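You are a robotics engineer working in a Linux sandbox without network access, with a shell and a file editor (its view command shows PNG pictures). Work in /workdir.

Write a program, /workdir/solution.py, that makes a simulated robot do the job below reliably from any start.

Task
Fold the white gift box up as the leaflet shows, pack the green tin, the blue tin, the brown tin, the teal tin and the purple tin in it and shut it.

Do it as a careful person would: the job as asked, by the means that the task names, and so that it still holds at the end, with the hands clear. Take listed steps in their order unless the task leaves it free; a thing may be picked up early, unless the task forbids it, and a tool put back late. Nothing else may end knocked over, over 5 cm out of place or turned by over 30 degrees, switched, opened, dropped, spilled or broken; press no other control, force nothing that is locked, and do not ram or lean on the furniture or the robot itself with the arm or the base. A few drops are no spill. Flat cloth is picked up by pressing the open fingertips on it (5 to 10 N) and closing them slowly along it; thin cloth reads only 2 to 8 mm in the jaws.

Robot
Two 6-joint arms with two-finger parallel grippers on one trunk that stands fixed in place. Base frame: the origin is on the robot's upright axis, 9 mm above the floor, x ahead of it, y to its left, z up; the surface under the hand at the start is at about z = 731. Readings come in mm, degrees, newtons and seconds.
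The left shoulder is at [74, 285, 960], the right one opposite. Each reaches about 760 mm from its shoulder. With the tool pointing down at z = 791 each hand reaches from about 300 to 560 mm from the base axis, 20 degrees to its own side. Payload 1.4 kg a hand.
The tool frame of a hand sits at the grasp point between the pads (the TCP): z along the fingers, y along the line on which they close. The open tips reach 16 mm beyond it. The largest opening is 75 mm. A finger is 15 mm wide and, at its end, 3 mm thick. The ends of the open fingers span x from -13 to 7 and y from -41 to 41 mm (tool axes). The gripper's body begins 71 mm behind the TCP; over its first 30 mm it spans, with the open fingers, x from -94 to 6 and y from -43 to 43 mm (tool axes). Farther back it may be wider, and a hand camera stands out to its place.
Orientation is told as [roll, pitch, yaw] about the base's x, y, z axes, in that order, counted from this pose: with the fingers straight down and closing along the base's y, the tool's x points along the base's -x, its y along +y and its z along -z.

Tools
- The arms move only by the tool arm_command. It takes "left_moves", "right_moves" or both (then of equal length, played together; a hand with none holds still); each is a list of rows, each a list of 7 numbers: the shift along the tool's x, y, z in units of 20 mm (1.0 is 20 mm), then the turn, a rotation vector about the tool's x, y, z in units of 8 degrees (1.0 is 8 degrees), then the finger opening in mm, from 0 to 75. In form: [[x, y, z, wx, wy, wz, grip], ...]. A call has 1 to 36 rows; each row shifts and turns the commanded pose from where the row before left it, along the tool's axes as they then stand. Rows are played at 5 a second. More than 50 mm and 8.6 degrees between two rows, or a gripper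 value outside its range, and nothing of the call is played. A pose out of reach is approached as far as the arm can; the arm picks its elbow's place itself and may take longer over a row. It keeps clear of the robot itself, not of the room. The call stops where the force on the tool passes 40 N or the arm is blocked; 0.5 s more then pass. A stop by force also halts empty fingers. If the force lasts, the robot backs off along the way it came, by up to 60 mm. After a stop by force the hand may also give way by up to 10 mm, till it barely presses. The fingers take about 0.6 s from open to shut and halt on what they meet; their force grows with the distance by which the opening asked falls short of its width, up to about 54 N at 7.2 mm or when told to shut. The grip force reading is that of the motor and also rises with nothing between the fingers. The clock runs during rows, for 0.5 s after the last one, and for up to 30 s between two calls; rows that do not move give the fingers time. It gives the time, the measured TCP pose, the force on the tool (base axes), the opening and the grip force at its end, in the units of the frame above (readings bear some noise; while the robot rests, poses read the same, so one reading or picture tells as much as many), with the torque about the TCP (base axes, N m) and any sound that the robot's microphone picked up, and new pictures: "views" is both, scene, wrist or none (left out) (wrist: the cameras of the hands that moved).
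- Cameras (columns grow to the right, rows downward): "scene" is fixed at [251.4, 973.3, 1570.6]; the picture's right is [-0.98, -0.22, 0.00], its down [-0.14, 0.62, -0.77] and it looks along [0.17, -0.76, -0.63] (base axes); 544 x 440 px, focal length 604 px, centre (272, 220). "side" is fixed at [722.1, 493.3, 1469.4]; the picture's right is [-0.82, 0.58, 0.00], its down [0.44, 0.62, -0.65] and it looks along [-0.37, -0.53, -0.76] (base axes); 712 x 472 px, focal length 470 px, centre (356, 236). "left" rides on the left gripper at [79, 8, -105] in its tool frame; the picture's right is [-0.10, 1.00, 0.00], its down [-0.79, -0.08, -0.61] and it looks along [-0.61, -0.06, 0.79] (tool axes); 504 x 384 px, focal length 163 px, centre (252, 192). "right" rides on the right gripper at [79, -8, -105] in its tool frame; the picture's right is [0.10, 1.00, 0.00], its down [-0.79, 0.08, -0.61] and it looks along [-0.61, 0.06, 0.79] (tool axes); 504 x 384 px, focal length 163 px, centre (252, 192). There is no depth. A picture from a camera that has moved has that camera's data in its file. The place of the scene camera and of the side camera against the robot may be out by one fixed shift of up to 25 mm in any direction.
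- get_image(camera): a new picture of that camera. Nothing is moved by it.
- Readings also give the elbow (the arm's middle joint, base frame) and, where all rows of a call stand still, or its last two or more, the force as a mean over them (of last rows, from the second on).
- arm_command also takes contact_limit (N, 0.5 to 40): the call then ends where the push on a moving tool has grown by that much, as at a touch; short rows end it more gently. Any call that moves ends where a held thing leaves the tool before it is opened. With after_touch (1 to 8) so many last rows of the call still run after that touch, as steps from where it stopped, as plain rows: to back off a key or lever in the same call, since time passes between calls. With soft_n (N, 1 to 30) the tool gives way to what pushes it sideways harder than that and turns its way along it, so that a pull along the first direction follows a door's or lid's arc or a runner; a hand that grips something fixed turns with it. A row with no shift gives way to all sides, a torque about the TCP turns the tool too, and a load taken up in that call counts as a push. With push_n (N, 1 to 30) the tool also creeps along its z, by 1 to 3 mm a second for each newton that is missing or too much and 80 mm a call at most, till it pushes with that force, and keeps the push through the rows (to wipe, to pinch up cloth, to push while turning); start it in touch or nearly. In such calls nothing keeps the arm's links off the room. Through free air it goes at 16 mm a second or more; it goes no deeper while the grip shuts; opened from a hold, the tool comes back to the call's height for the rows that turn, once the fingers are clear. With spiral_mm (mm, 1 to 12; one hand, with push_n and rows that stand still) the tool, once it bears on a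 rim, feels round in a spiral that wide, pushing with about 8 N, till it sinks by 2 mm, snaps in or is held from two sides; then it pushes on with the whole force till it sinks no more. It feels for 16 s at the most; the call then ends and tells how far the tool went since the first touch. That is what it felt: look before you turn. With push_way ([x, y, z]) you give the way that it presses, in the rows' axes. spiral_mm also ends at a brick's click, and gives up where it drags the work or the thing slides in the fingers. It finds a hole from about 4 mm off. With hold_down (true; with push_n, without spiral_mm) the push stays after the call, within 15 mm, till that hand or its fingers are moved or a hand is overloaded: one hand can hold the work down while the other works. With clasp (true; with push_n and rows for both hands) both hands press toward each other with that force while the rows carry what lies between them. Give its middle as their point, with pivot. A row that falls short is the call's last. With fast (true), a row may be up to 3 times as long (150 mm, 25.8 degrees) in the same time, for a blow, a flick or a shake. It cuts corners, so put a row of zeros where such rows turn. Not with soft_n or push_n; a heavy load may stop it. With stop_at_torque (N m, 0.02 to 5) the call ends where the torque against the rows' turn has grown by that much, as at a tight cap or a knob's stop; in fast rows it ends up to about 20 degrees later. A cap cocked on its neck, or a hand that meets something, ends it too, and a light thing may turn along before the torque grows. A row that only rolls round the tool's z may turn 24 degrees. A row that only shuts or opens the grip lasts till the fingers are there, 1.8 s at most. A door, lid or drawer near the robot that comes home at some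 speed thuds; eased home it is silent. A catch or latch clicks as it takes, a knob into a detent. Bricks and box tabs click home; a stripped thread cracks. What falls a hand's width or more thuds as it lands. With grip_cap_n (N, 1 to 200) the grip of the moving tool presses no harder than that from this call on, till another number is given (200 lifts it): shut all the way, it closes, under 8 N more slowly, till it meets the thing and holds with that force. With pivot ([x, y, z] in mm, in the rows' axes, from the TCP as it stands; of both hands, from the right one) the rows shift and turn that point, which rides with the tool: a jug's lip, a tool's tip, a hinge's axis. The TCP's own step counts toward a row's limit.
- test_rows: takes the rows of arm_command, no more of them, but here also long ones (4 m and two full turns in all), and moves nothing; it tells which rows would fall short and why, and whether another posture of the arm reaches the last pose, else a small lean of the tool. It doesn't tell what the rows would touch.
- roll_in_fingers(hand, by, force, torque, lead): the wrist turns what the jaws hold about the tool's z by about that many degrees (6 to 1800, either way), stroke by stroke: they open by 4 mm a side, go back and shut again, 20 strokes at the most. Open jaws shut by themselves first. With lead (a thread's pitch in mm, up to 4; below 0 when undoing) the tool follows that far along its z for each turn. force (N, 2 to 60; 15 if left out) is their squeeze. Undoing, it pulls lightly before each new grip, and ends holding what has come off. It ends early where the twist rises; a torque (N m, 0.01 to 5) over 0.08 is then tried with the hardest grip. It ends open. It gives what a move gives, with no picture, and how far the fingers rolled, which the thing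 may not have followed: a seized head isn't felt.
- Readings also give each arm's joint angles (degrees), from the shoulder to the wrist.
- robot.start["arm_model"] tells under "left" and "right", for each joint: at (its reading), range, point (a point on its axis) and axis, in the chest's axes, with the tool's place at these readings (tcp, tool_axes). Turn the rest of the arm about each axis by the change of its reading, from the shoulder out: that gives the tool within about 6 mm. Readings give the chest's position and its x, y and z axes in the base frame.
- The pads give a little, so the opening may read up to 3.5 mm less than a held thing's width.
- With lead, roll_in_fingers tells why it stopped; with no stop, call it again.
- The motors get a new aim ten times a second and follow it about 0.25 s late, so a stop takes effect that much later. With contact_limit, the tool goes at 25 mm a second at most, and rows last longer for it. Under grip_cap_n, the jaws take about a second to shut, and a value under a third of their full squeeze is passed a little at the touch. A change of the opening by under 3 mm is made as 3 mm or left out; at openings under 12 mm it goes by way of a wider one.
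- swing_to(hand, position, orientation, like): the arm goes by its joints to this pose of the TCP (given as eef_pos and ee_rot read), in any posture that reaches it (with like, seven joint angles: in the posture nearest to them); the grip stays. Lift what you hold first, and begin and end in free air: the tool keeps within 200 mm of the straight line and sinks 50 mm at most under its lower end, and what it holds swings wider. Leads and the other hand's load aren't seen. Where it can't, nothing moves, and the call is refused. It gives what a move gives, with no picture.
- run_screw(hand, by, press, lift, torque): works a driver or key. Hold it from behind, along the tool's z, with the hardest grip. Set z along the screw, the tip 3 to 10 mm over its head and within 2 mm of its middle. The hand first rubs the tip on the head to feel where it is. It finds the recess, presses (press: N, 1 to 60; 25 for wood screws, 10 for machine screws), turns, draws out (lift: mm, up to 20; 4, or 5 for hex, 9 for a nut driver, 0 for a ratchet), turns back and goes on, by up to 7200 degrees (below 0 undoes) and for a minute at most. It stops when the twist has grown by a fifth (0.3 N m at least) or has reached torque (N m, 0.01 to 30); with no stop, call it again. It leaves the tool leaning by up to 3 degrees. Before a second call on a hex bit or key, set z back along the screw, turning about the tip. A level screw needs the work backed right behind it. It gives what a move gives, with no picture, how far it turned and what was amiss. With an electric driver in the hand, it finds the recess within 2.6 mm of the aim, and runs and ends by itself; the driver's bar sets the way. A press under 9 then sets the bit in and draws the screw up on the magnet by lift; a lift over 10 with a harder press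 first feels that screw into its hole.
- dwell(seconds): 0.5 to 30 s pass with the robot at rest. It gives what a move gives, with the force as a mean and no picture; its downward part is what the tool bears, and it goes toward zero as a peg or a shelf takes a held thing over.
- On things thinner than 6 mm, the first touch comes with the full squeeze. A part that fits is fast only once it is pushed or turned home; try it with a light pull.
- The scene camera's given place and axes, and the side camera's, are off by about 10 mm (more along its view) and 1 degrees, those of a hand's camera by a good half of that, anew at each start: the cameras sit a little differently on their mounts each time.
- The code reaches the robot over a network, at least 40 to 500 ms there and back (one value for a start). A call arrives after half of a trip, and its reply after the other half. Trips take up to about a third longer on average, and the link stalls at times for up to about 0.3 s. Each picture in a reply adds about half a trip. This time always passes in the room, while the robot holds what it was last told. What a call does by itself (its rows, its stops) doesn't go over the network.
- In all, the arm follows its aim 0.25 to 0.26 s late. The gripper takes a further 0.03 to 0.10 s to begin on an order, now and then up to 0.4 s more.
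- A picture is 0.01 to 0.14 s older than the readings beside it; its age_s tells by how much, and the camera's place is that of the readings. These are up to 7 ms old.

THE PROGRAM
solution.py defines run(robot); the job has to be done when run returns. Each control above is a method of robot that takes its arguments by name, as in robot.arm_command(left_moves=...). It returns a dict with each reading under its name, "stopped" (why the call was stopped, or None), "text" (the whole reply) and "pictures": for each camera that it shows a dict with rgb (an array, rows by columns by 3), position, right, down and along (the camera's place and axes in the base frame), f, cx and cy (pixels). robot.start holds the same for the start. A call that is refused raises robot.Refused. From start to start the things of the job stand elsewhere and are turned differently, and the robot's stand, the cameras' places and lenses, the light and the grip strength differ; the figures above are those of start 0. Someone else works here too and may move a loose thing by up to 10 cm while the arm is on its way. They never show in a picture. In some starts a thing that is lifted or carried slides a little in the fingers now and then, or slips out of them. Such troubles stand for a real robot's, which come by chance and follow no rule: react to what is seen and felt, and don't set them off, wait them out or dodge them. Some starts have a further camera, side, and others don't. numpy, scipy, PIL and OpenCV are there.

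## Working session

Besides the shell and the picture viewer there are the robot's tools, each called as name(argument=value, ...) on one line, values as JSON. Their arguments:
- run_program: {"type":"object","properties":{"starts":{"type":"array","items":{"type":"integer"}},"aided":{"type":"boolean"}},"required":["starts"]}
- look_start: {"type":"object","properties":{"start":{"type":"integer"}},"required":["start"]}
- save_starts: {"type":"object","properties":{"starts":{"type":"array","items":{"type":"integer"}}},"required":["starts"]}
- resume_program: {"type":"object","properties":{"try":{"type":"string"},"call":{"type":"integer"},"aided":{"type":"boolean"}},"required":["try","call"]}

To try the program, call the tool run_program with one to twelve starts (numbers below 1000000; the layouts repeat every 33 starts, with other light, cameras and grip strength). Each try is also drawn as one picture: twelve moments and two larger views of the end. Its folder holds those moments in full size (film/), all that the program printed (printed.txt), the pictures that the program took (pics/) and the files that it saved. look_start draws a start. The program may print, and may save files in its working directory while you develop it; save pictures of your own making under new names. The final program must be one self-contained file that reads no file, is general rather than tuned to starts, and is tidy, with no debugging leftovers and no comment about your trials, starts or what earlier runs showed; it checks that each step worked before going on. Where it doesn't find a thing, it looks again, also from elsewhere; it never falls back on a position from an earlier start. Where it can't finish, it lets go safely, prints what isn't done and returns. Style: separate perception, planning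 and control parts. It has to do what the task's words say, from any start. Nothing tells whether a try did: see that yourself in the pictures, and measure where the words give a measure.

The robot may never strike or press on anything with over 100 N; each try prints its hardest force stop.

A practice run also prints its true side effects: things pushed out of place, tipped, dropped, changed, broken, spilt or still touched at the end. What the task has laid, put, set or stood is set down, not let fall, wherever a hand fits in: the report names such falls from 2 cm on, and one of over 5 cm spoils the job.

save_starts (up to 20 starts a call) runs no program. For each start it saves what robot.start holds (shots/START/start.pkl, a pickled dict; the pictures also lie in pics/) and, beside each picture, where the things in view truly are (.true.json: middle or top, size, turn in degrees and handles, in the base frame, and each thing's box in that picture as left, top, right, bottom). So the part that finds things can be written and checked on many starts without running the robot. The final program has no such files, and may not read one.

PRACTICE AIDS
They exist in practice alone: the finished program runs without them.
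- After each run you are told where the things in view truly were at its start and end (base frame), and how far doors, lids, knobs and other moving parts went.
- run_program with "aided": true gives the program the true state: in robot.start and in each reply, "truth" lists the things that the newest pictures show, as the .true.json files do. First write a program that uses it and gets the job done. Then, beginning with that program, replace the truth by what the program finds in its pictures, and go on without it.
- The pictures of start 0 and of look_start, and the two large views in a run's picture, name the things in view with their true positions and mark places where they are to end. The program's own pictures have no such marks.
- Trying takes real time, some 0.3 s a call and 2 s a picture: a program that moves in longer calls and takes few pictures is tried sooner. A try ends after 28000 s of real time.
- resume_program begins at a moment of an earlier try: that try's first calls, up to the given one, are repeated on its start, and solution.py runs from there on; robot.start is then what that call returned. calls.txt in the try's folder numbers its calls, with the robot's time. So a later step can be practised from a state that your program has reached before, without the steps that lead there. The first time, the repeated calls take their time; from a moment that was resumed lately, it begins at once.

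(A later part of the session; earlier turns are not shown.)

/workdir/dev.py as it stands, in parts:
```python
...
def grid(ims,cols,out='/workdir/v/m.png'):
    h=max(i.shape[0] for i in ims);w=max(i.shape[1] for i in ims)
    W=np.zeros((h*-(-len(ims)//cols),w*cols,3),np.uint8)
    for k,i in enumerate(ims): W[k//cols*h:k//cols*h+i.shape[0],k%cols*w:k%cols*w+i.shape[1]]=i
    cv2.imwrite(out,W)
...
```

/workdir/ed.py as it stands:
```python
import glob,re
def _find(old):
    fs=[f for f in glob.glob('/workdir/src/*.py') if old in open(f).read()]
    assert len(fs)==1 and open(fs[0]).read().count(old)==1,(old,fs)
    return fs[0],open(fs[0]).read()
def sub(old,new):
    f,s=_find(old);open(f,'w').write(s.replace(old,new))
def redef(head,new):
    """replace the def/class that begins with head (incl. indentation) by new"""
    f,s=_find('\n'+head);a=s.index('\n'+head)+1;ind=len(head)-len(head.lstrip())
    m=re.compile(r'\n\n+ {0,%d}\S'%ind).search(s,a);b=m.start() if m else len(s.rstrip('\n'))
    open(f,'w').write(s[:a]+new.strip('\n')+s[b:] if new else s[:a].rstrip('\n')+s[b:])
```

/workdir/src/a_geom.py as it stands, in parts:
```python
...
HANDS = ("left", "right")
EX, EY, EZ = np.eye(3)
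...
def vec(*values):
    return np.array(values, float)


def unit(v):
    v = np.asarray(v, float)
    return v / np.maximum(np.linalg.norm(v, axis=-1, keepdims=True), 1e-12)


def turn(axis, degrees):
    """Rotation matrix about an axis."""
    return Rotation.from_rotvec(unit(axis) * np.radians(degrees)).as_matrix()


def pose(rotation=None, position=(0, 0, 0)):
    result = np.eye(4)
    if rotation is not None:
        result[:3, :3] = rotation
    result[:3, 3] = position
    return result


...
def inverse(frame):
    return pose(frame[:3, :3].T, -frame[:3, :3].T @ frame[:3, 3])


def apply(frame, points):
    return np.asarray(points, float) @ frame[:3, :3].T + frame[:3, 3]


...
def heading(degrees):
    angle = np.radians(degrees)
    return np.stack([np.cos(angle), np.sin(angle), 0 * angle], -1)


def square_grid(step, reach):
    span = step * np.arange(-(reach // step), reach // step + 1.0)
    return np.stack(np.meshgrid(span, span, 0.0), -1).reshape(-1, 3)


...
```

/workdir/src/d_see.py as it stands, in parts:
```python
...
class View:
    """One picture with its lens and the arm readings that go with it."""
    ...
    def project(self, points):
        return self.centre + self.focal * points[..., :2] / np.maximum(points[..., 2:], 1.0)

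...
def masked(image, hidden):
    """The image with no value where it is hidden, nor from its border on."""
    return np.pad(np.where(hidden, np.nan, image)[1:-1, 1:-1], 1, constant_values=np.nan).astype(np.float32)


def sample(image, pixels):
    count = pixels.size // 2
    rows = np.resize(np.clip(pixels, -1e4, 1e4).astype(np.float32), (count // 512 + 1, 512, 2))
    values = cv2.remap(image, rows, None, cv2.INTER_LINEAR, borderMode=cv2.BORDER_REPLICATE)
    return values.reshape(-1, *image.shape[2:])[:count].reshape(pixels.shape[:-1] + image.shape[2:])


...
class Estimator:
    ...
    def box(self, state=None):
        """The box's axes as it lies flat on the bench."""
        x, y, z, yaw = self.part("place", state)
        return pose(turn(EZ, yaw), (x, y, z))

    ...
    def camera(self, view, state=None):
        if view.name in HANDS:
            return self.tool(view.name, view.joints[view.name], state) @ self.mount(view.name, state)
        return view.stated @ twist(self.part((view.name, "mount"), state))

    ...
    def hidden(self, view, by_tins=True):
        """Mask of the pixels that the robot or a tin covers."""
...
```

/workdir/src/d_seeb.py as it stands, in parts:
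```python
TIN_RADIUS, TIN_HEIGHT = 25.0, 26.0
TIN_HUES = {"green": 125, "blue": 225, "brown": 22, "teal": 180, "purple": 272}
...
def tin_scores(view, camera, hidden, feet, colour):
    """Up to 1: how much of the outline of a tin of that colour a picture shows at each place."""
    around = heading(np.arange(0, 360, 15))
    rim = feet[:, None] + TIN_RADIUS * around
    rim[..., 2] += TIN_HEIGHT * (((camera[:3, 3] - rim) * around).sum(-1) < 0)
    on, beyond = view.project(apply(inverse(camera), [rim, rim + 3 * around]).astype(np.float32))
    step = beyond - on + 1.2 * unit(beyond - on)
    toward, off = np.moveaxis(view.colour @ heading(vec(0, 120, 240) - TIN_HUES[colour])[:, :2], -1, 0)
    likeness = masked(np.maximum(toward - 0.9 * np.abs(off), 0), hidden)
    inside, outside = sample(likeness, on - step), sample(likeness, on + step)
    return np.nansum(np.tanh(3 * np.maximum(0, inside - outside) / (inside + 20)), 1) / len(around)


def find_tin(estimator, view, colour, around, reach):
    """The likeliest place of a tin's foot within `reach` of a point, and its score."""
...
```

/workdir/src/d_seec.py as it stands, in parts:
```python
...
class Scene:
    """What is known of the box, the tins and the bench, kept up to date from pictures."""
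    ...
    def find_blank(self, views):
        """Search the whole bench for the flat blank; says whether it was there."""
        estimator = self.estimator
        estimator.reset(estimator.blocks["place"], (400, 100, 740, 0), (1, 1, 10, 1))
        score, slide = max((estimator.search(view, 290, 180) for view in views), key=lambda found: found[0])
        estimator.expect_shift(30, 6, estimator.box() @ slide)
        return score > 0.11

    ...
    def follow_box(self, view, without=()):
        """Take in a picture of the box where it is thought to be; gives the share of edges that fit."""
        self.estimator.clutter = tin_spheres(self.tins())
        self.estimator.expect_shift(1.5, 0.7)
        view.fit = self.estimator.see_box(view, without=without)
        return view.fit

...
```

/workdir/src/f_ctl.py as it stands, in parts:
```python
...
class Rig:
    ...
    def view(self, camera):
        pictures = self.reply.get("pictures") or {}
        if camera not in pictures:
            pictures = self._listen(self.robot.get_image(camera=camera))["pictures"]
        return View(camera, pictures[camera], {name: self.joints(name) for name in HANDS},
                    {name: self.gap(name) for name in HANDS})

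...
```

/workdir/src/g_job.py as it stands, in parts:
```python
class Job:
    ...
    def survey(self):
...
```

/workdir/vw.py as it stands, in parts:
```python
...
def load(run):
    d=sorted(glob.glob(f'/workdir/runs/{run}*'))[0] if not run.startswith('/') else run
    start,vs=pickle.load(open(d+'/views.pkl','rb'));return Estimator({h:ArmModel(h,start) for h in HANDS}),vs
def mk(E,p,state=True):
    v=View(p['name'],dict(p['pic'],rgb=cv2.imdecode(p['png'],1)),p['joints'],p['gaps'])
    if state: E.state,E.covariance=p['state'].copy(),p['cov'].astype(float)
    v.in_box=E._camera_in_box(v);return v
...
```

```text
                                                                                                                                                                                                                                                                                                                                                                                                                                                                                                                                                                                                                                                                                                                                                                                                                                                                                                                                                                                                                                                                                                                                                                                                                                                                                                                                                                                                                                                                                                                                                                                                                                                                                                                                                                                                                                            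                                                                                                                                                                                                                                                                                                                                                                                                                                                                                                                                                                                                                                                                                                                                                      .

start 194: the program ran to its end; ended at 1692 s after 925 calls; force stops 0; side effects: none; picture: runs/112_start194/film.png
truly, at the start (base frame, mm): white gift box middle [452.0, 29.0, 733.0], turned 8.0 degrees; tin middle [433.0, -254.0, 745.0], turned 133.0 degrees; white gift box inside top [452.0, 31.0, 735.0], turned 8.0 degrees; tin middle [315.0, -244.0, 745.0], turned 53.0 degrees; tin middle [532.0, -213.0, 745.0], turned -79.0 degrees; tin middle [749.0, -161.0, 745.0], turned -82.0 degrees; tin middle [617.0, -150.0, 745.0], turned -54.0 degrees; white gift box left side middle [340.0, 14.0, 733.0], turned to 0.0 degrees (shut 90.0, open 0.0); white gift box left back ear middle [324.0, 130.0, 733.0], turned to 0.0 degrees (shut 90.0, open 0.0); white gift box left front ear middle [357.0, -106.0, 733.0], turned to -0.0 degrees (shut 90.0, open 0.0); white gift box back wall middle [436.0, 147.0, 733.0], turned to -0.0 degrees (shut 90.0, open 0.0); driftwood stick middle [397.0, -400.0, 740.0], turned -89.0 degrees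; white gift box left lid wing middle [317.0, 247.0, 733.0], turned to 0.0 degrees (shut 90.0, open 0.0); driftwood stick middle [457.0, -411.0, 740.0], turned -88.0 degrees; white gift box front wall middle [469.0, -88.0, 733.0], turned to -0.0 degrees (shut 90.0, open 0.0); white gift box inner wall middle [475.0, -137.0, 733.0], turned to 0.0 degrees (shut 90.0, open 0.0)
truly, at the end (base frame, mm): white gift box middle [406.0, 23.0, 733.0], turned 0.0 degrees; tin middle [359.0, 73.0, 748.0], turned 133.0 degrees; white gift box inside top [406.0, 25.0, 735.0], turned 0.0 degrees; tin middle [405.0, 25.0, 748.0], turned -78.0 degrees; tin middle [448.0, 73.0, 748.0], turned -81.0 degrees; tin middle [444.0, -17.0, 748.0], turned -53.0 degrees; driftwood stick middle [397.0, -400.0, 740.0], turned -89.0 degrees; driftwood stick middle [457.0, -411.0, 740.0], turned -88.0 degrees; new spool middle [405.0, 598.0, 752.0], turned -176.0 degrees; driftwood stick middle [516.0, -382.0, 740.0], turned -84.0 degrees; drag knob middle [305.0, 591.0, 741.0], turned -86.0 degrees; corroded spool middle [535.0, 607.0, 752.0], turned -176.0 degrees; driftwood stick middle [578.0, -413.0, 740.0], turned -92.0 degrees; white gift box back wall middle [405.0, 121.0, 755.0], turned to 87.2 degrees (shut 90.0, open 0.0); stone tree base middle [534.0, -586.0, 861.0], turned -86.0 degrees; white gift box left back ear middle [338.0, 116.0, 755.0], turned to 89.3 degrees (shut 90.0, open 0.0)
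truly, parts that move: white gift box left side turns from 90 (shut) to 0 (open) degrees: 0 at the start, 0 to 137.3 on the way, 89.5 at the end; white gift box left back ear turns from 90 (shut) to 0 (open) degrees: 0 at the start, -6 to 140.4 on the way, 89.3 at the end; white gift box left front ear turns from 90 (shut) to 0 (open) degrees: -0 at the start, -6 to 139 on the way, 89.5 at the end; white gift box back wall turns from 90 (shut) to 0 (open) degrees: -0 at the start, -0 to 90.6 on the way, 87.2 at the end; white gift box left lid wing turns from 90 (shut) to 0 (open) degrees: 0 at the start, 0 to 154.9 on the way, 91.9 at the end; white gift box front wall turns from 90 (shut) to 0 (open) degrees: -0 at the start, -0.3 to 90.8 on the way, 89.4 at the end; white gift box inner wall turns from 90 (shut) to 0 (open) degrees: 0 at the start, 0 to 110.1 on the way, 98.1 at the end; white gift box lid turns from 90 (shut) to 0 (open) degrees: 0 at the start, -1.7 to 94.8 on the way, 94.8 at the end
                                                                                                                                                                                                                                                                                                                                                                                                                                                                                                                                                                                                                                                                                                                                                                                                                                                                                                                                                                                                                                                                                                                                                                                                                                                                                                                                                                                                                                 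                                                                                                                                                                                                                                                                                                                                                                                                                                                                                                                                                                                                                                                                                                                                                                                                                                                                                                                                                                                                                                                                                                                                                                 .
```

```bash
cd /workdir && python3 sm.py 112 2>&1 | cut -c1-1700
```

```text
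== 112_start165  0#23 G[390 74 7] (s+10 s--2) | 1#97 (s+52) (s+81) | 2 3 4 5 6 7 8 9 10 11#444 !481 ['heard: click, click'] (s+88/81 s-88 fe+90 fe-80/90 front89 rim82 inner98) | 12 13#492 (lid3) (lid8) | 14 15#586 G[400 34 41] (lid12 wing+91/156) | 16#636 (wing-63/76) (wing-94/155) | 17#708 G[397 35 1] (flap73/79) | 18 19#895 (be+81/89 be-81/89 back90 lid90/95 flap76/85) END 1951s 464M cpu 183  | 
== 112_start170  0 1#53 (s+62) (s+82) | 2 3 4 5 6 7 8 9#331 (front35 rim9/1 inner-1) (front52 rim31) | 10 11#461 !496 ['heard: click, click'] (s+89 s-89 fe+83/90 fe-86 front91 rim81 inner98) | 12 13 14 15#565 G[400 26 41] (lid13 wing+90) | 16 17#651 G[401 26 0] (fe-81/90 back34 lid15 flap71/80) | 18 19#824 (back91 lid88/94 flap72/86) END 1655s 466M cpu 170  | 
== 112_start172  0#19 G[378 173 15] [green, blue] (s+10 s-2) | 1 2 3 4 5#298 (fe+8) () (fe+83) | 6#376 (fe-76) (fe-83) | 7 8 9#480 G[389 152 11] (front51 rim30/22 inner-0/10) | 10#544 G[404 137 8] (front24 rim72/66) | 11#597 !636 ['heard: click, click'] (s+89/82 s-90 fe+86 fe-95/90 front89 rim81 inner98) | 12 13#647 G[432 166 24] (lid3) (lid9) | 14 15#763 G[412 83 40] (wing+94) | 16 17#849 G[426 103 20] (flap85/79) | 18 19#1048 (back89 lid93) END 1988s 403M cpu 203  | 
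== 112_start173  0 1 2 3 4 5 6 7#231 G[425 52 6] (be+83) | 8 9 10 11#400 !437 ['heard: click, click'] (s+90 s-88 fe+89 fe-82/90 front90 rim83 inner98) | 12 13 14 15#510 G[445 29 42] (wing+94) | 16 17#604 G[422 29 0] (flap78) | 18#656 <the purple tin isn't where it should be> () | 19#878 (be+81/89 back88 lid91 flap78/85) END 1625s 403M cpu 176  | 
== 112_start174  0 1#49 G[398 53 5] [green, blue] (s+53) (s+82) | 2 3 4 5 6 7 8 9 10 11 12#526 () !568 ['heard: click, click'] (rim82 inner97) | 13 14 15#643 G[403 22 42] (be-78/85 lid17 wing+93/155) | 16 17#727 G[404 18 1] (back36/41 flap70/79) | 18 19#954 (be+82/90 back87 lid92 flap68/86) END 1824s 436M cpu 218  | 
== 112_start177  0 1#49 (s+53) (s+82) | 2 3 4#153 (s-47) (s-81) | 5#211 (fe+70) (fe+84) | 6#263 G[376 125 2] (fe-83) | 7 8 9#358 G[374 87 1] (front50 rim31 inner1) | 10 11#462 <something is in the way> (front51 inner2/8) !550 ['heard: click, click'] (s+90 s-84/89 fe+90 fe-85/90 front90 rim81 inner99) | 12 13#561 G[391 114 3] (lid8/-1) | 14 15#641 G[410 74 51] (lid10/15 wing+97/156) | 16 17#735 G[401 55 4] (back36 flap82) | 18#791 <the purple tin isn't where it should be> <the purple tin isn't where it should be> (back88/37 lid90/12) | 19#968 END 1702s 429M cpu 188  | 
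== 112_start180  0 1#55 G[405 74 11] [teal] (s+54) (s+82) | 2 3 4 5 6 7 8 9 10 11#462 !488 ['heard: click, click'] (s+90 s-88 fe+84/90 fe-89 front89 rim82 inner98) | 12 13#502 (fe-82/90 lid1) (lid8) | 14 15#602 G[404 39 40] (wing+94) | 16#654 (back36 wing-85/79) (wing-88/93) | 17#726 G[400 37 3] (lid7/13 flap90/80) | 18#782 <the purple tin isn't where it should be> (lid13) | 19#934 (be-82/90 back88 lid92) END 1962s 456M cpu 202  | 
== 112_start184  0 1#55 (s+55) (s+81) | 2 3 4 5#229 G[418 70 -2] (fe+86) | 6 7 8 9#369 (front34 rim0 inner1) (front48 rim39/25 inner-1/12) | 10 11#507 (s+89 s-86 fe+87 fe-84/90 front86 rim70 inner60/108) !586 ['heard: click, click'] (rim82 inner98) | 12 13 14 15#659 G[436 27 41] (be-75/85 lid25 wing+90/155) | 16 17#759 G[415 29 2] (back24 lid24/19 flap77) | 18 19#958 (fe-79/90 be+78/89 back90 lid89 flap78/86) END 1887s 401M cpu 170  | 
== 112_start189  0 1#51 (s+50) (s+82) | 2 3 4#189 (s-47) (s-81) | 5 6 7 8 9#351 G[350 151 13] (front48 rim37/25 inner-2/5) | 10 11#470 !507 ['heard: click, click'] (s+89 s-88 fe+84/90 fe-82/90 front91 rim84 inner98) | 12 13#520 G[437 131 6] (lid7) | 14 15#606 G[404 91 38] (lid8 wing+97) | 16#664 G[428 31 49] [blue] <there is nothing between the fingers> (wing-1) (wing-91/154) | 17#773 G[429 114 5] (flap77) | 18 19#982 G[407 60 0] (be+82/89 back86 lid95 flap77/85) END 1904s 470M cpu 211  | 
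== 112_start194  0 1 2 3 4#153 (s-44) (s-80) | 5#217 G[410 57 7] (fe+79) | 6 7 8 9 10 11#417 !458 ['heard: click, click'] (s+89/78 s-87 fe+82/90 fe-83/90 front90 rim81 inner98) | 12 13#469 G[414 71 -8] (lid7) | 14 15#551 G[403 34 41] (back46 lid9 wing+97) | 16 17#645 G[397 35 1] (back43/37 lid5/12 flap75/80) | 18#703 <the purple tin isn't where it should be> (back34 lid15) | 19#884 (back89 lid91 flap75/85) END 1658s 449M cpu 188  | 
```

```bash
cd /workdir && for r in 112_start173 112_start177 112_start180 112_start194; do echo == $r; awk '/^18 pack/{f=1} f' runs/$r/printed.txt | head -30 | cut -c1-170 | grep -v '^ *\.$'; done; cat vw.py tv.py
```

```text
== 112_start173
18 pack #656
  tins br[576 -361]e16 bl[451 -381]e17 gr[334 -191]e14 te[733 -374]e22 pu[798 -260]e28
    r[-87 -218](45,-0,0) #661 [-46 -44 3]
     green packed [-49 -42 3] e14
    r[27 -410](15,15,0) #687 [-46 48 3]
     blue packed [-45 51 3] e14
    r[152 -391](-0,15,0) #711 [0 2 3]
     brown packed [2 3 3] e11
    r[343 -400](89,0,-50) #735 [219 -407 -1]
     teal  [225 -397 -1] e21
    r[221 -401](-30,30,0) #745 [46 -44 3]
     teal packed [48 -44 3] e12
    r[389 -269](109,-0,-62) #772 [272 -310 -1]
     purple  [285 -307 -1] e22
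    r[320 -299](99,-0,-40) #782 [196 -322 -1]
     purple  [201 -317 -1] e21
    r[199 -325](30,30,0) #790 [46 48 3]
packing the purple tin: the purple tin isn't where it should be
  check #878 box[419 31 733 0] err[4 9 -1 1] front ear+=80/90 front ear-=79/90 back=42/42 lid=13/12
19 shutting the lid #878
    l[0 235](0,15,-50) #881 
     miss [4.  2.2 2.7]
     miss [3.8 2.4 3.7]
     miss [5.7 3.4 5.9]
    r[0 4](-0,30,-4) #886 
  check #921 box[422 27 733 0] err[6 8 -1 0] front ear+=80/90 front ear-=79/90 back ear+=81/89 back=88/87 lid=91/95 flap=78/85
END 1625s 403M cpu 176s calls 921 views 168 every row is in reach
                                                                                                                                                                          
== 112_start177
18 pack #791
  tins br[503 -78]e6 pu[597 -119]e6 bl[585 -215]e9 te[445 -197]e8 gr[230 -69]e10
    r[25 -253](45,-0,0) #794 [-46 -44 3]
     teal packed [-46 -48 3] e5
    r[88 -141](90,30,0) #820 [-46 48 3]
     brown packed [-48 49 3] e9
    l[-178 -129](-60,-0,0) #848 [0 2 3]
     green packed [1 3 3] e10
    r[187 -191](85,30,0) #876 [46 -44 3]
packing the purple tin: the purple tin isn't where it should be
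    r[172 -288](30,30,0) #907 [46 48 3]
     blue packed [41 44 3] e4
    l[47 -58](-60,30,0) #935 [46 -44 3]
packing the purple tin: the purple tin isn't where it should be
  check #968 box[403 56 733 4] err[-7 -6 0 -1] front ear-=81/90 back=88/37 lid=90/12
19 shutting the lid #968
END 1702s 429M cpu 188s calls 968 views 153 every row is in reach
                                                                                                                                                                          
== 112_start180
18 pack #782
  tins br[724 -228]e4 pu[657 -43]e5 bl[484 -167]e4 gr[364 -186]e6 te[578 -110]e8
    r[-53 -218](45,-0,0) #785 [-46 -44 3]
     green packed [-47 -45 3] e12
    r[71 -204](30,15,0) #807 [-46 48 3]
     blue packed [-48 46 3] e12
    r[173 -158](-15,30,0) #833 [46 -44 3]
     teal packed [40 -43 3] e11
    r[252 -85](30,42,0) #859 [0 2 3]
packing the purple tin: the purple tin isn't where it should be
    r[345 -278](88,-0,-50) #892 [224 -274 -6]
     brown  [226 -275 -6] e12
    r[223 -281](30,30,0) #906 [46 48 3]
     brown packed [47 50 3] e13
  check #934 box[399 34 740 3] err[-15 -1 1 -0] front ear-=81/90 back=34/34 lid=13/13 flap=89/80
19 shutting the lid #934
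    l[0 252](0,15,-50) #937 
     miss [1.9 3.1 0.4]
     miss [2.1 2.5 1. ]
     miss [2.9 4.6 5.6]
    r[0 4](-0,30,-4) #942 
  check #977 box[401 31 740 2] err[-13 1 1 0] front ear-=81/90 back ear-=82/90 back=88/88 lid=92/94
END 1962s 456M cpu 202s calls 977 views 153 every row is in reach
                                                                                                                                                                          
== 112_start194
18 pack #703
  tins br[531 -208]e5 gr[434 -250]e4 pu[618 -145]e5 bl[317 -240]e4 te[722 -137]e36
    r[-88 -271](45,-0,0) #706 [-46 -44 3]
     blue packed [-46 -42 3] e8
    r[29 -282](30,15,0) #732 [-46 48 3]
     green packed [-44 50 3] e8
    r[123 -241](75,15,0) #754 [0 2 3]
     brown packed [-2 4 3] e12
    r[217 -183](-15,30,0) #780 [46 -44 3]
packing the purple tin: the purple tin isn't where it should be
    r[378 -169](119,-0,-56) #828 [268 -238 -3]
     teal  [278 -225 -3] e13
    r[315 -220](99,-0,-40) #842 [189 -239 -3]
     teal  [197 -244 -3] e7
    r[200 -244](30,30,0) #856 [46 48 3]
     teal packed [44 51 3] e10
  check #884 box[399 33 731 1] err[-7 5 -1 1] front ear+=79/90 front ear-=79/90 back=34/37 lid=15/12
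19 shutting the lid #884
    l[0 247](0,15,-50) #887 
     miss [0.9 3.1 6.1]
     miss [-0.3  5.2  5.6]
     miss [0.3 4.5 9.1]
    r[0 4](0,15,-4) #892 
  check #925 box[400 32 732 1] err[-6 9 -0 1] front ear+=79/90 front ear-=79/90 back=89/87 lid=91/95 flap=75/85
END 1658s 449M cpu 188s calls 925 views 149 every row is in reach
                                                                                                                                                                          
exec(open('/workdir/dev.py').read())
def load(run):
    d=sorted(glob.glob(f'/workdir/runs/{run}*'))[0] if not run.startswith('/') else run
    start,vs=pickle.load(open(d+'/views.pkl','rb'));return Estimator({h:ArmModel(h,start) for h in HANDS}),vs
def mk(E,p,state=True):
    v=View(p['name'],dict(p['pic'],rgb=cv2.imdecode(p['png'],1)),p['joints'],p['gaps'])
    if state: E.state,E.covariance=p['state'].copy(),p['cov'].astype(float)
    v.in_box=E._camera_in_box(v);return v
def draw(E,v,angles=None,size=420,names=None,pad=25):
    a={**E.angles(),**(angles or {})};o=E._outline(v,E.hidden(v),v.in_box,a.values());F=panel_frames(a)
    P=v.project(apply(inverse(v.in_box),np.vstack([apply(F[n],PANELS[n].outline) for n in names or PANELS])));H,W=v.grey.shape
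    lo=np.clip(P.min(0)-pad,0,(W-20,H-20)).astype(int);hi=np.clip(P.max(0)+pad,lo+19,(W,H)).astype(int);k=size/(hi-lo).max()
    I=cv2.resize(v.rgb[lo[1]:hi[1],lo[0]:hi[0],::-1],None,fx=k,fy=k,interpolation=cv2.INTER_CUBIC)
    for p,c in zip(o.pixels,o.on_card): cv2.circle(I,tuple(int(round(x)) for x in (p-lo+.5)*k-.5),0 if size<400 else 1,(255,100,0) if c else (0,255,0),-1)
    return I
if __name__=='__main__' and len(sys.argv)>2:
    E,vs=load(sys.argv[1]);a,b=map(int,sys.argv[2:4]);ims=[];names=sys.argv[4].split(',') if len(sys.argv)>4 else None
    for p in vs:
        if a<=p['n']<=b:
            v=mk(E,p);q=vs[min(p['k']+1,len(vs)-1)]
            for k,x in p['ang'].items(): E.expect_angle(k,x,2)
            S=Scene(E);S.loose,S.packed=p['loose'],p['packed'];ql=S.follow_box(v);I=draw(E,v,names=names);cv2.putText(I,f"{p['n']} {p['name']} {ql:.2f}",(3,14),0,.5,(0,255,255));ims.append(I)
    grid(ims,min(3,len(ims)))
"""tv.py RUN colour n1 n2 .. : hand views after approach"""
exec(open('/workdir/vw.py').read().split("if __name__")[0])
ims=[]
for spec in sys.argv[1:]:
    run,col,a,b=spec.split(',');E,vs=load(run)
    for p in vs:
        if int(a)<=p['n']<=int(b) and col in p['loose'] and col in p['doing'] and p['name'] in HANDS:
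            v=mk(E,p);S=Scene(E);S.loose,S.packed=p['loose'],p['packed'];q=S.follow_box(v);pl,sc=find_tin(E,v,col,p['loose'][col],40)
            I=v.rgb[...,::-1].copy();H=E.hidden(v,False);I[cv2.Canny(H*255,1,2)>0]=(0,0,255)
            for u in v.project(apply(inverse(E.box()@v.in_box),pl+25*heading(np.arange(0,360,30))+26*EZ)): cv2.circle(I,tuple(int(x) for x in u),0,(0,255,0),-1)
            print(run,p['n'],p['name'],round(q,2),p['loose'][col],pl,round(float(sc),2));ims.append(I);break
grid(ims,2)
```

```bash
cd /workdir && cat > tv2.py <<'EOF'
"""tv2.py RUN,colour,a,b : hand views after placing (2nd hand view in range)"""
exec(open('/workdir/vw.py').read().split("if __name__")[0])
ims=[]
for spec in sys.argv[1:]:
    run,col,a,b=spec.split(',');E,vs=load(run)
    for p in vs:
        if int(a)<=p['n']<=int(b) and col in p['packed'] and col in p['doing'] and p['name'] in HANDS:
            v=mk(E,p);S=Scene(E);S.loose,S.packed=p['loose'],p['packed'];q=S.follow_box(v);at=apply(E.box(),p['packed'][col]);pl,sc=find_tin(E,v,col,at,40)
            I=v.rgb[...,::-1].copy();H=E.hidden(v,False);I[cv2.Canny(H*255,1,2)>0]=(0,0,255)
            U=v.project(apply(inverse(E.box()@v.in_box),pl+25*heading(np.arange(0,360,30))+26*EZ))
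            for u in U: cv2.circle(I,tuple(int(x) for x in u),0,(0,255,0),-1)
            c=np.clip(U.mean(0),(80,80),(424,304)).astype(int);I=cv2.resize(I[c[1]-80:c[1]+80,c[0]-80:c[0]+80],None,fx=2.5,fy=2.5)
            print(run,p['n'],p['name'],round(q,2),p['packed'][col],apply(inverse(E.box()),pl),round(float(sc),2));ims.append(I);break
grid(ims,3)
EOF
python3 tv2.py 112_start173,purple,791,830 112_start177,purple,877,906 112_start177,purple,936,967 112_start180,purple,860,891 112_start194,purple,781,827 112_start194,brown,755,779
```

```text
112_start173 813 right 0.76 [46. 48.  3.] [45.2 51.4  3. ] 0.52
112_start177 899 right 0.57 [ 46. -44.   3.] [ 55.6 -23.6   3. ] 0.39
112_start177 958 left 0.85 [ 46. -44.   3.] [ 42.3 -40.3   3. ] 0.59
112_start180 882 right 0.78 [-0.  2.  3.] [-7.2 -4.   3. ] 0.61
112_start194 803 right 0.91 [ 46. -44.   3.] [ 39.4 -41.5   3. ] 0.59
112_start194 777 right 0.85 [0. 2. 3.] [-1.7  4.3  3. ] 0.85
```

View /workdir/v/m.png

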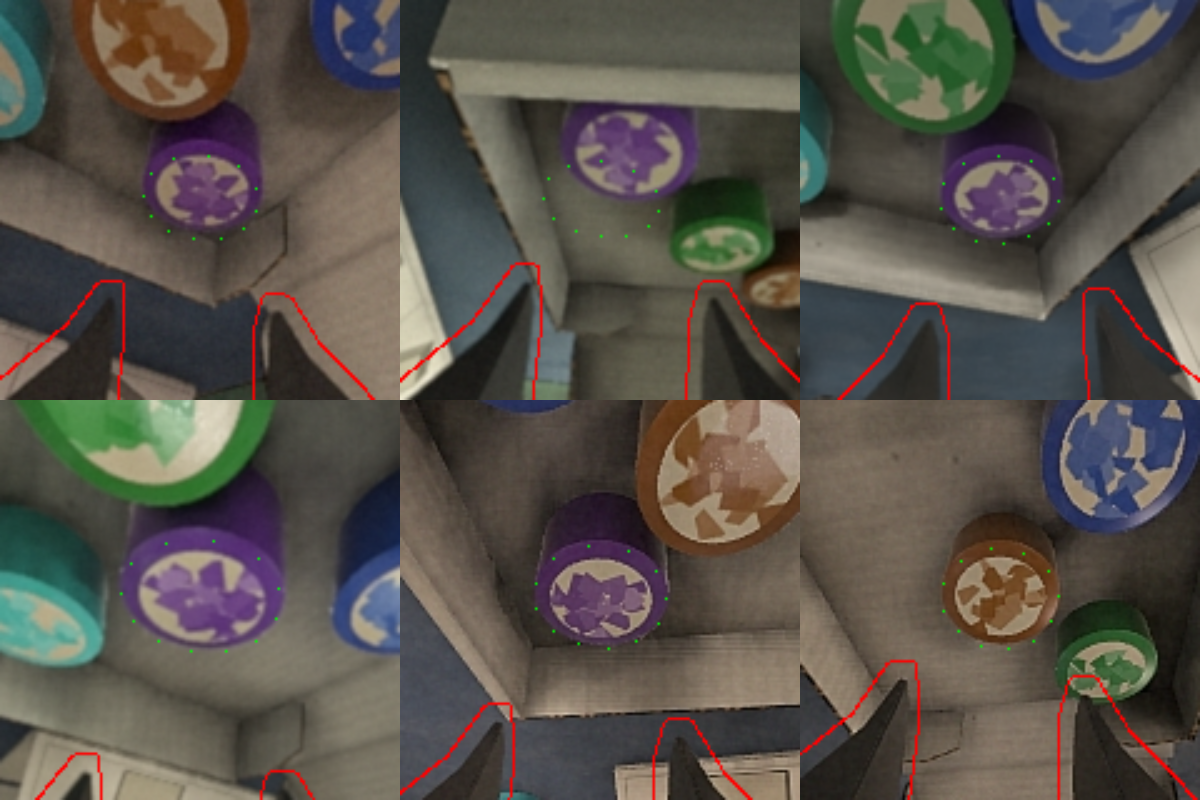

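```bash
cd /workdir && python3 - <<'EOF'
import json,glob,collections
c=collections.Counter()
for f in glob.glob('shots/*/pics/*.true.json'):
    d=json.load(open(f));d=d if isinstance(d,list) else d.get('things',d)
    for t in d:
        if t['name']=='tin': c[str(t.get('size'))]+=1;last=t
print(c,last)
EOF
grep -n "class View" -A32 src/d_see.py
```

```text
Counter({'[50.0, 50.0, 26.0]': 640}) {'name': 'tin', 'centre': [730.0, -72.0, 748.0], 'size': [50.0, 50.0, 26.0], 'yaw': -63.0, 'tilt': 0, 'foot_top_z': [735.0, 761.0]}
6:class View:
7-    """One picture with its lens and the arm readings that go with it."""
8-
9-    def __init__(self, name, picture, joints, gaps):
10-        self.name, self.joints, self.gaps = name, joints, gaps
11-        self.rgb = np.asarray(picture["rgb"], np.uint8)
12-        self.stated, self.in_box, self.fit = camera_pose(picture), None, np.nan
13-        self.focal = picture["f"]
14-        self.centre = vec(picture["cx"], picture["cy"]) - 0.5
15-        self.grey = cv2.GaussianBlur(self.rgb.astype(np.float32) @ np.float32([0.55, 0.4, 0.05]), (0, 0), 0.7)
16-        self.slopes = np.dstack(np.gradient(np.log(self.grey + 15))[::-1])
17-        self.colour = cv2.GaussianBlur(self.rgb.astype(np.float32), (0, 0), 1.0) + 5
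18-        self.paleness = np.log(self.grey + 15) / 2 - 3 * coolness(self.colour)
19-
20-    def edge_evidence(self, pixels, normals):
21-        """How plainly edges with these normals run through the pixels; edges that coincide count once."""
22-        if not len(pixels):
23-            return 0.0
24-        offsets = np.arange(-2, 3)
25-        slopes = sample(self.slopes, pixels[:, None] + offsets[:, None] * normals[:, None])
26-        across = np.abs((slopes * normals[:, None]).sum(-1))
27-        along = np.abs((slopes * (normals[:, None, ::-1] * (1, -1))).sum(-1))
28-        plain = np.maximum(0, across - 2 * along) ** 2
29-        strength = (plain / (plain + 0.02 ** 2) * (1 - offsets ** 2 / 8)).max(1)
30-        crowd = (np.exp(-np.minimum(cdist(pixels, pixels, "sqeuclidean") / 12, 20)) * (normals @ normals.T) ** 2).sum(1)
31-        return np.sum((strength - 0.4) / crowd)
32-
33-    def likeness(self, like, unlike):
34-        """-1 to 1 for each pixel: how much its colour is that within one mask rather than that within another."""
35-        bins = (40 * np.clip(10 * np.log(self.grey + 15) - 27, 0, 29).astype(int)
36-                + np.clip(60 * coolness(self.colour) + 15, 0, 39).astype(int))
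37-        a, b = (ndimage.gaussian_filter(np.bincount(bins[mask], minlength=1200).reshape(30, 40) / max(1, mask.sum()), (2, 0.8))
38-                for mask in (like, unlike))
```

```bash
cd /workdir && cat > t_ts2.py <<'EOF'
exec(open('/workdir/vw.py').read().split("if __name__")[0])
old=tin_scores
def mkv(ins,c=20,out=1.0):
  def f(view, camera, hidden, feet, colour):
    around = heading(np.arange(0, 360, 15))
    rim = feet[:, None] + TIN_RADIUS * around
    rim[..., 2] += TIN_HEIGHT * (((camera[:3, 3] - rim) * around).sum(-1) < 0)
    on, beyond = view.project(apply(inverse(camera), [rim, rim + 3 * around]).astype(np.float32))
    step = beyond - on + 1.2 * unit(beyond - on)
    toward, off = np.moveaxis(view.colour @ heading(vec(0, 120, 240) - TIN_HUES[colour])[:, :2], -1, 0)
    likeness = masked(np.maximum(toward - 0.9 * np.abs(off), 0), hidden)
    inside, outside = np.max([sample(likeness, on - k*step) for k in ins],0), sample(likeness, on + out*step)
    return np.nansum(np.tanh(3 * np.maximum(0, inside - outside) / (inside + c)), 1) / len(around)
  return f
V=[old,mkv((.5,1)),mkv((.4,1),20,.8),mkv((.6,),20,.8)]
R=[]
for run in sys.argv[1:]:
    E,vs=load(run)
    for p in vs:
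        if 'packing' in p['doing'] and p['name'] in HANDS:
            col=p['doing'].split()[2];v=mk(E,p);S=Scene(E);S.loose,S.packed=p['loose'],p['packed']
            if col not in {**S.loose,**S.packed}: continue
            q=S.follow_box(v);at=apply(E.box(),S.packed[col]) if col in S.packed else S.loose[col]
            if np.linalg.norm((E.box()@v.in_box)[:3,3]-at)>300: continue
            row=[]
            for f in V:
                tin_scores=f;pl,sc=find_tin(E,v,col,at,20);feet=pl+square_grid(5,130);g=f(v,E.box()@v.in_box,E.hidden(v,False),feet,col);d=np.linalg.norm(feet-pl,axis=1)
                row.append((g[d<8].max(),g[d>40].max(),g[(d>14)].max(),np.linalg.norm(pl-at)))
            R.append((col,col in S.packed,row))
np.set_printoptions(precision=2,suppress=True)
for col in TIN_HUES:
  for pk in (0,1):
    A=np.array([r for c,k,r in R if c==col and k==pk]);print(col,pk,len(A),'pos min',A[:,:,0].min(0),'p20',np.percentile(A[:,:,0],20,0),'neg',A[:,:,1].max(0),'near',A[:,:,2].max(0),'d',A[:,:,3].mean(0))
EOF
time python3 t_ts2.py $(cd runs; ls -d 112_* 108_start1{36,42,45,54,55,58,62})
```

```text
green 0 19 pos min [0.84 0.92 0.92 0.86] p20 [0.92 0.93 0.93 0.93] neg [0.46 0.54 0.53 0.48] near [0.46 0.54 0.53 0.48] d [6.09 6.02 6.06 6.06]
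green 1 17 pos min [0.49 0.49 0.49 0.41] p20 [0.84 0.85 0.85 0.63] neg [0.28 0.35 0.37 0.2 ] near [0.44 0.46 0.44 0.39] d [3.09 3.01 2.99 3.3 ]
blue 0 18 pos min [0.73 0.73 0.74 0.67] p20 [0.85 0.87 0.86 0.85] neg [0.47 0.49 0.46 0.42] near [0.49 0.5  0.49 0.45] d [6.48 6.18 6.15 6.24]
blue 1 17 pos min [0.63 0.64 0.64 0.55] p20 [0.91 0.91 0.91 0.67] neg [0.49 0.49 0.47 0.39] near [0.5  0.52 0.5  0.41] d [3.34 3.43 3.45 3.81]
brown 0 23 pos min [0.93 0.94 0.93 0.92] p20 [0.96 0.96 0.96 0.95] neg [0.4  0.41 0.38 0.36] near [0.43 0.44 0.43 0.36] d [5.55 5.56 5.54 5.58]
brown 1 17 pos min [0.75 0.73 0.74 0.66] p20 [0.79 0.79 0.79 0.74] neg [0.47 0.48 0.48 0.45] near [0.48 0.48 0.48 0.45] d [2.82 2.93 2.86 3.06]
teal 0 33 pos min [0.57 0.76 0.71 0.66] p20 [0.93 0.94 0.93 0.93] neg [0.39 0.38 0.39 0.35] near [0.49 0.51 0.51 0.42] d [8.35 8.03 7.97 7.98]
teal 1 18 pos min [0.67 0.67 0.67 0.58] p20 [0.87 0.88 0.87 0.8 ] neg [0.48 0.49 0.46 0.39] near [0.48 0.49 0.47 0.41] d [4.07 4.18 4.19 4.56]
purple 0 44 pos min [0.4  0.46 0.45 0.42] p20 [0.86 0.88 0.88 0.87] neg [0.52 0.52 0.53 0.47] near [0.52 0.52 0.53 0.47] d [6.75 6.4  6.33 6.3 ]
purple 1 19 pos min [0.31 0.35 0.36 0.34] p20 [0.55 0.55 0.55 0.48] neg [0.6  0.6  0.57 0.48] near [0.6  0.6  0.57 0.48] d [6.24 6.05 6.12 6.64]
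real	0m37.261s
user	0m36.366s
sys	0m0.998s
```

```bash
cd /workdir && cat > tv3.py <<'EOF'
exec(open('/workdir/vw.py').read().split("if __name__")[0])
ims=[]
for spec in sys.argv[1:]:
    run,col,a,b=spec.split(',');E,vs=load(run)
    for p in vs:
        if int(a)<=p['n']<=int(b) and col in {**p['packed'],**p['loose']} and col in p['doing'] and p['name'] in HANDS:
            v=mk(E,p);S=Scene(E);S.loose,S.packed=p['loose'],p['packed'];q=S.follow_box(v);at=apply(E.box(),p['packed'][col]) if col in p['packed'] else p['loose'][col];pl,sc=find_tin(E,v,col,at,20)
            toward, off = np.moveaxis(v.colour @ heading(vec(0, 120, 240) - TIN_HUES[col])[:, :2], -1, 0);L=np.maximum(toward - 0.9 * np.abs(off), 0)
            cam=E.box()@v.in_box;ar=heading(np.arange(0,360,15));rim=pl+25*ar;rim[:,2]+=26*(((cam[:3,3]-rim)*ar).sum(-1)<0)
            U=v.project(apply(inverse(cam),rim));c=np.clip(U.mean(0),(50,50),(454,334)).astype(int)
            for I in (v.rgb[...,::-1].copy(),np.dstack([np.clip(L*4,0,255).astype('u1')]*3)):
                I=cv2.resize(I[c[1]-50:c[1]+50,c[0]-50:c[0]+50],None,fx=3,fy=3)
                for u in U: cv2.circle(I,tuple(int(x) for x in (u-c+50.5)*3),1,(0,255,0),-1)
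                ims.append(I)
            print(run,p['n'],p['name'],round(q,2),at,pl,round(float(sc),2),E.box()[2,3],np.array(p['tins'])[:,2]-p['place'][2]);break
grid(ims,4)
EOF
python3 tv3.py 112_start173,purple,812,830 112_start177,purple,898,906 112_start180,purple,881,891 112_start194,purple,802,827
```

```text
112_start173 813 right 0.76 [467.7  79.7 736. ] [466.9  83.  736. ] 0.52 732.9789958070397 [16. 16. 16. 16. 16.]
112_start177 899 right 0.57 [447.6  21.6 736.5] [455.7  42.7 736.5] 0.39 733.4783758718344 [16. 13. 16. 16. 16.]
112_start180 882 right 0.78 [400.5  38.5 742.7] [393.5  32.2 742.7] 0.61 739.6634531627184 [16. 16. 13. 16. 16.]
112_start194 803 right 0.91 [444.   -9.3 734.1] [437.4  -7.  734.1] 0.59 731.086795013701 [16. 16. 16. 13. 16.]
```

View /workdir/v/m.png

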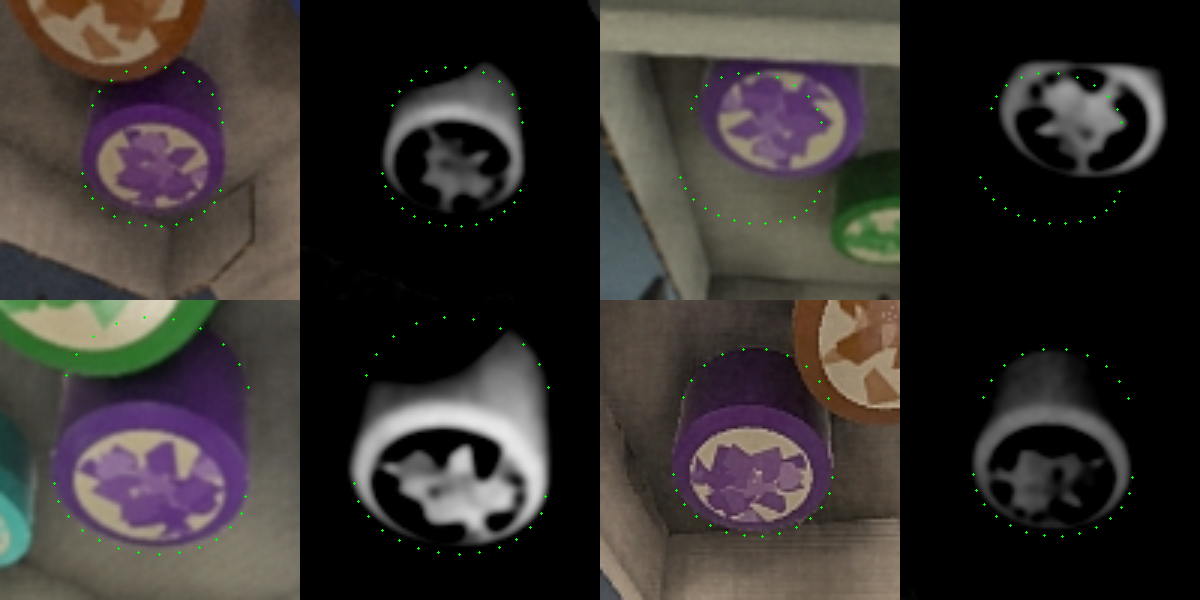

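```bash
cd /workdir && python3 - <<'EOF'
s=open('t_ts2.py').read()
s=s.replace("def mkv(ins,c=20,out=1.0):","def mkv(ins,c=20,out=1.0,o=0,raw=0):").replace("toward - 0.9 * np.abs(off), 0)","toward - 0.9 * np.abs(off)+o, 0)").replace("np.moveaxis(view.colour @","np.moveaxis((view.rgb.astype('f4') if raw else view.colour) @")
s=s.replace("V=[old,mkv((.5,1)),mkv((.4,1),20,.8),mkv((.6,),20,.8)]","V=[old,mkv((.5,1),o=10),mkv((.5,1),raw=1),mkv((.5,1),30,o=10,raw=1),mkv((.75,),30,o=10,raw=1)]").replace(",'near',A[:,:,2].max(0),'d',A[:,:,3].mean(0)","")
open('t_ts2.py','w').write(s)
EOF
time python3 t_ts2.py $(cd runs; ls -d 112_* 108_start1{36,42,45,54,55,58,62})
```

```text
green 0 19 pos min [0.84 0.89 0.93 0.86 0.81] p20 [0.92 0.94 0.94 0.91 0.9 ] neg [0.46 0.8  0.54 0.69 0.66]
green 1 17 pos min [0.49 0.79 0.46 0.74 0.64] p20 [0.84 0.87 0.88 0.83 0.76] neg [0.28 0.41 0.3  0.36 0.34]
blue 0 18 pos min [0.73 0.68 0.74 0.65 0.61] p20 [0.85 0.82 0.89 0.79 0.78] neg [0.47 0.57 0.49 0.52 0.48]
blue 1 17 pos min [0.63 0.7  0.67 0.68 0.65] p20 [0.91 0.94 0.92 0.9  0.83] neg [0.49 0.64 0.49 0.54 0.48]
brown 0 23 pos min [0.93 0.93 0.94 0.9  0.89] p20 [0.96 0.97 0.96 0.95 0.95] neg [0.4  0.44 0.42 0.41 0.39]
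brown 1 17 pos min [0.75 0.67 0.74 0.62 0.59] p20 [0.79 0.71 0.79 0.67 0.65] neg [0.47 0.51 0.49 0.47 0.45]
teal 0 33 pos min [0.57 0.7  0.83 0.72 0.67] p20 [0.93 0.91 0.95 0.89 0.89] neg [0.39 0.56 0.42 0.46 0.42]
teal 1 18 pos min [0.67 0.8  0.76 0.78 0.75] p20 [0.87 0.92 0.89 0.87 0.85] neg [0.48 0.61 0.49 0.53 0.5 ]
purple 0 44 pos min [0.4  0.54 0.52 0.51 0.48] p20 [0.86 0.83 0.89 0.78 0.78] neg [0.52 0.53 0.54 0.48 0.41]
purple 1 19 pos min [0.31 0.48 0.41 0.48 0.48] p20 [0.55 0.76 0.63 0.72 0.67] neg [0.6  0.79 0.6  0.7  0.7 ]
real	0m38.201s
user	0m37.933s
sys	0m0.877s
```

```bash
cd /workdir && cat t_sv.py | head -30; cat > t_sv2.py <<'EOF'
"""replay survey; tins error"""
exec(open('/workdir/vw.py').read().split("if __name__")[0])
for run in sys.argv[1:]:
    E,vs=load(run);S=Scene(E);V=[p for p in vs if p['doing'].startswith('looking')];groups={}
    mkv=lambda p:View(p['name'],dict(p['pic'],rgb=cv2.imdecode(p['png'],1)),p['joints'],p['gaps'])
    n0=sum(p['n']==0 for p in V);G=[V[:n0],V[n0:n0+2],V[n0+2:n0+4],V[n0+4:]];vv=[mkv(p) for p in G[0]];S.find_blank(vv);S.survey(vv)
    for g in G[1:]: S.survey([mkv(p) for p in g])
    T=np.array(V[0]['tins']);P=V[0]['place'];B=pose(turn(EZ,P[3]),P[:3]);T=apply(inverse(B),T)
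    print(run,*[f"{c[:2]}{np.linalg.norm((T-apply(inverse(E.box()),p))[:,:2],axis=1).min():.0f}" for c,p in sorted(S.loose.items())])
EOF
python3 t_sv2.py $(cd runs; ls -d 112_*) > /tmp/a.txt; python3 - <<'EOF'
exec(open('/workdir/ed.py').read())
sub("np.moveaxis(view.colour @ heading(vec(0, 120, 240)","np.moveaxis(view.rgb @ heading(vec(0, 120, 240)")
sub("inside, outside = sample(likeness, on - step), sample(likeness, on + step)","inside, outside = np.maximum(sample(likeness, on - step), sample(likeness, on - step / 2)), sample(likeness, on + step)")
EOF
python3 t_sv2.py $(cd runs; ls -d 112_*) > /tmp/b.txt; paste /tmp/a.txt /tmp/b.txt
```

```text
exec(open('/workdir/vw.py').read().split("if __name__")[0])
for d in sorted(sum((glob.glob(f'/workdir/runs/{r}*') for r in sys.argv[1:]),[])):
    try: E,vs=load(d)
    except Exception: continue
    nc=len({p['name'] for p in vs});views=[mk(E,p,False) for p in vs[:nc]]
    E.reset(E.blocks["place"], (400, 100, 740, 0), (1, 1, 10, 1));o=[]
    for v in views:
        t,sl=E.search(v,290,180);b=E.box()@sl;e=vec(*b[:2,3],azimuth(b[:3,0]))-vs[0]['place'][[0,1,3]];o.append(f'{v.name[:2]} {t:.2f}'+'!'*int((np.abs(e)>(60,60,10)).any()))
    print(d[-7:],*o,flush=True)
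112_start165 bl5 br2 gr2 pu5 te5	112_start165 bl4 br2 gr2 pu4 te5
112_start170 bl1 br2 gr1 pu3 te2	112_start170 bl1 br2 gr1 pu2 te2
112_start172 bl2 br0 gr2 pu2 te2	112_start172 bl2 br0 gr2 pu2 te2
112_start173 bl1 br3 gr2 pu11 te5	112_start173 bl1 br2 gr1 pu7 te5
112_start174 bl4 br3 gr3 pu3 te5	112_start174 bl3 br3 gr3 pu3 te5
112_start177 bl4 br2 gr3 pu4 te7	112_start177 bl3 br2 gr2 pu3 te6
112_start180 bl4 br4 gr2 pu4 te5	112_start180 bl3 br3 gr2 pu3 te3
112_start184 bl1 br2 gr1 pu4 te3	112_start184 bl2 br2 gr2 pu4 te2
112_start189 bl2 br1 gr0 pu3 te4	112_start189 bl2 br1 gr1 pu3 te3
112_start194 bl1 br2 gr1 pu2 te9	112_start194 bl0 br1 gr1 pu1 te7
```

```bash
cd /workdir && python3 vw.py 112_start177 965 968; grep -n "def rate_angles" -A28 src/d_see.py
```

```text
403:    def rate_angles(self, view, trials):
404-        """How well a picture's edges and colours bear out each trial, a dict of angles for some of the creases."""
405-        hidden, trials = self.hidden(view), [{**self.angles(), **trial} for trial in trials]
406-        cover, shown = sum(view.silhouette(angles).astype(np.int16) for angles in trials), hidden == 0
407-        sure, possible = cover == len(trials), ndimage.maximum_filter(cover > 0, 5)
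408-        around = ndimage.maximum_filter(possible, 45) & ~possible
409-        card = view.likeness(ndimage.minimum_filter(sure, 5) & shown, around & shown)
410-        card *= shown & ~ndimage.maximum_filter(sure, 3)
411-        outlines = (self._outline(view, hidden, view.in_box, angles.values()) for angles in trials)
412-        return np.array([view.edge_evidence(outline.pixels, outline.normals) + 0.06 * card[view.silhouette(angles)].sum()
413-                         for outline, angles in zip(outlines, trials)])
414-
415-    def search(self, view, millimetres, degrees, without=()):
416-        """The slide of the box over the bench that best fits its silhouette to a picture, and how well."""
417-        camera, hidden = self._camera_in_box(view), self.hidden(view)
418-        frames = np.array(list(panel_frames(self.angles()).values()))
419-        _, points, aside, _, on_card = self.edges.visible(frames, camera[:3, 3], ~self.edges.hanging_on(without))
420-        points, aside = points[~on_card][::2], aside[~on_card][::2]
421-        if len(points) < 10:
422-            return 0.0, np.eye(4)
423-        paleness = masked(view.paleness, hidden)
424-        best = (0.0, np.eye(4))
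425-        for step, reach, swing in ((12, millimetres, degrees), (4, 16, 4)):
426-            pairs = np.array([points - step * aside, points + step * aside])
427-            shifts = square_grid(step, reach)
428-            around, best = best[1], (-1.0, best[1])
429-            for yaw in np.arange(-swing, swing + 0.1, step / 4):
430-                to_camera = inverse(camera) @ around
431-                local = apply(to_camera @ pose(turn(EZ, yaw)), pairs) + (shifts @ to_camera[:3, :3].T)[:, None, None]
```

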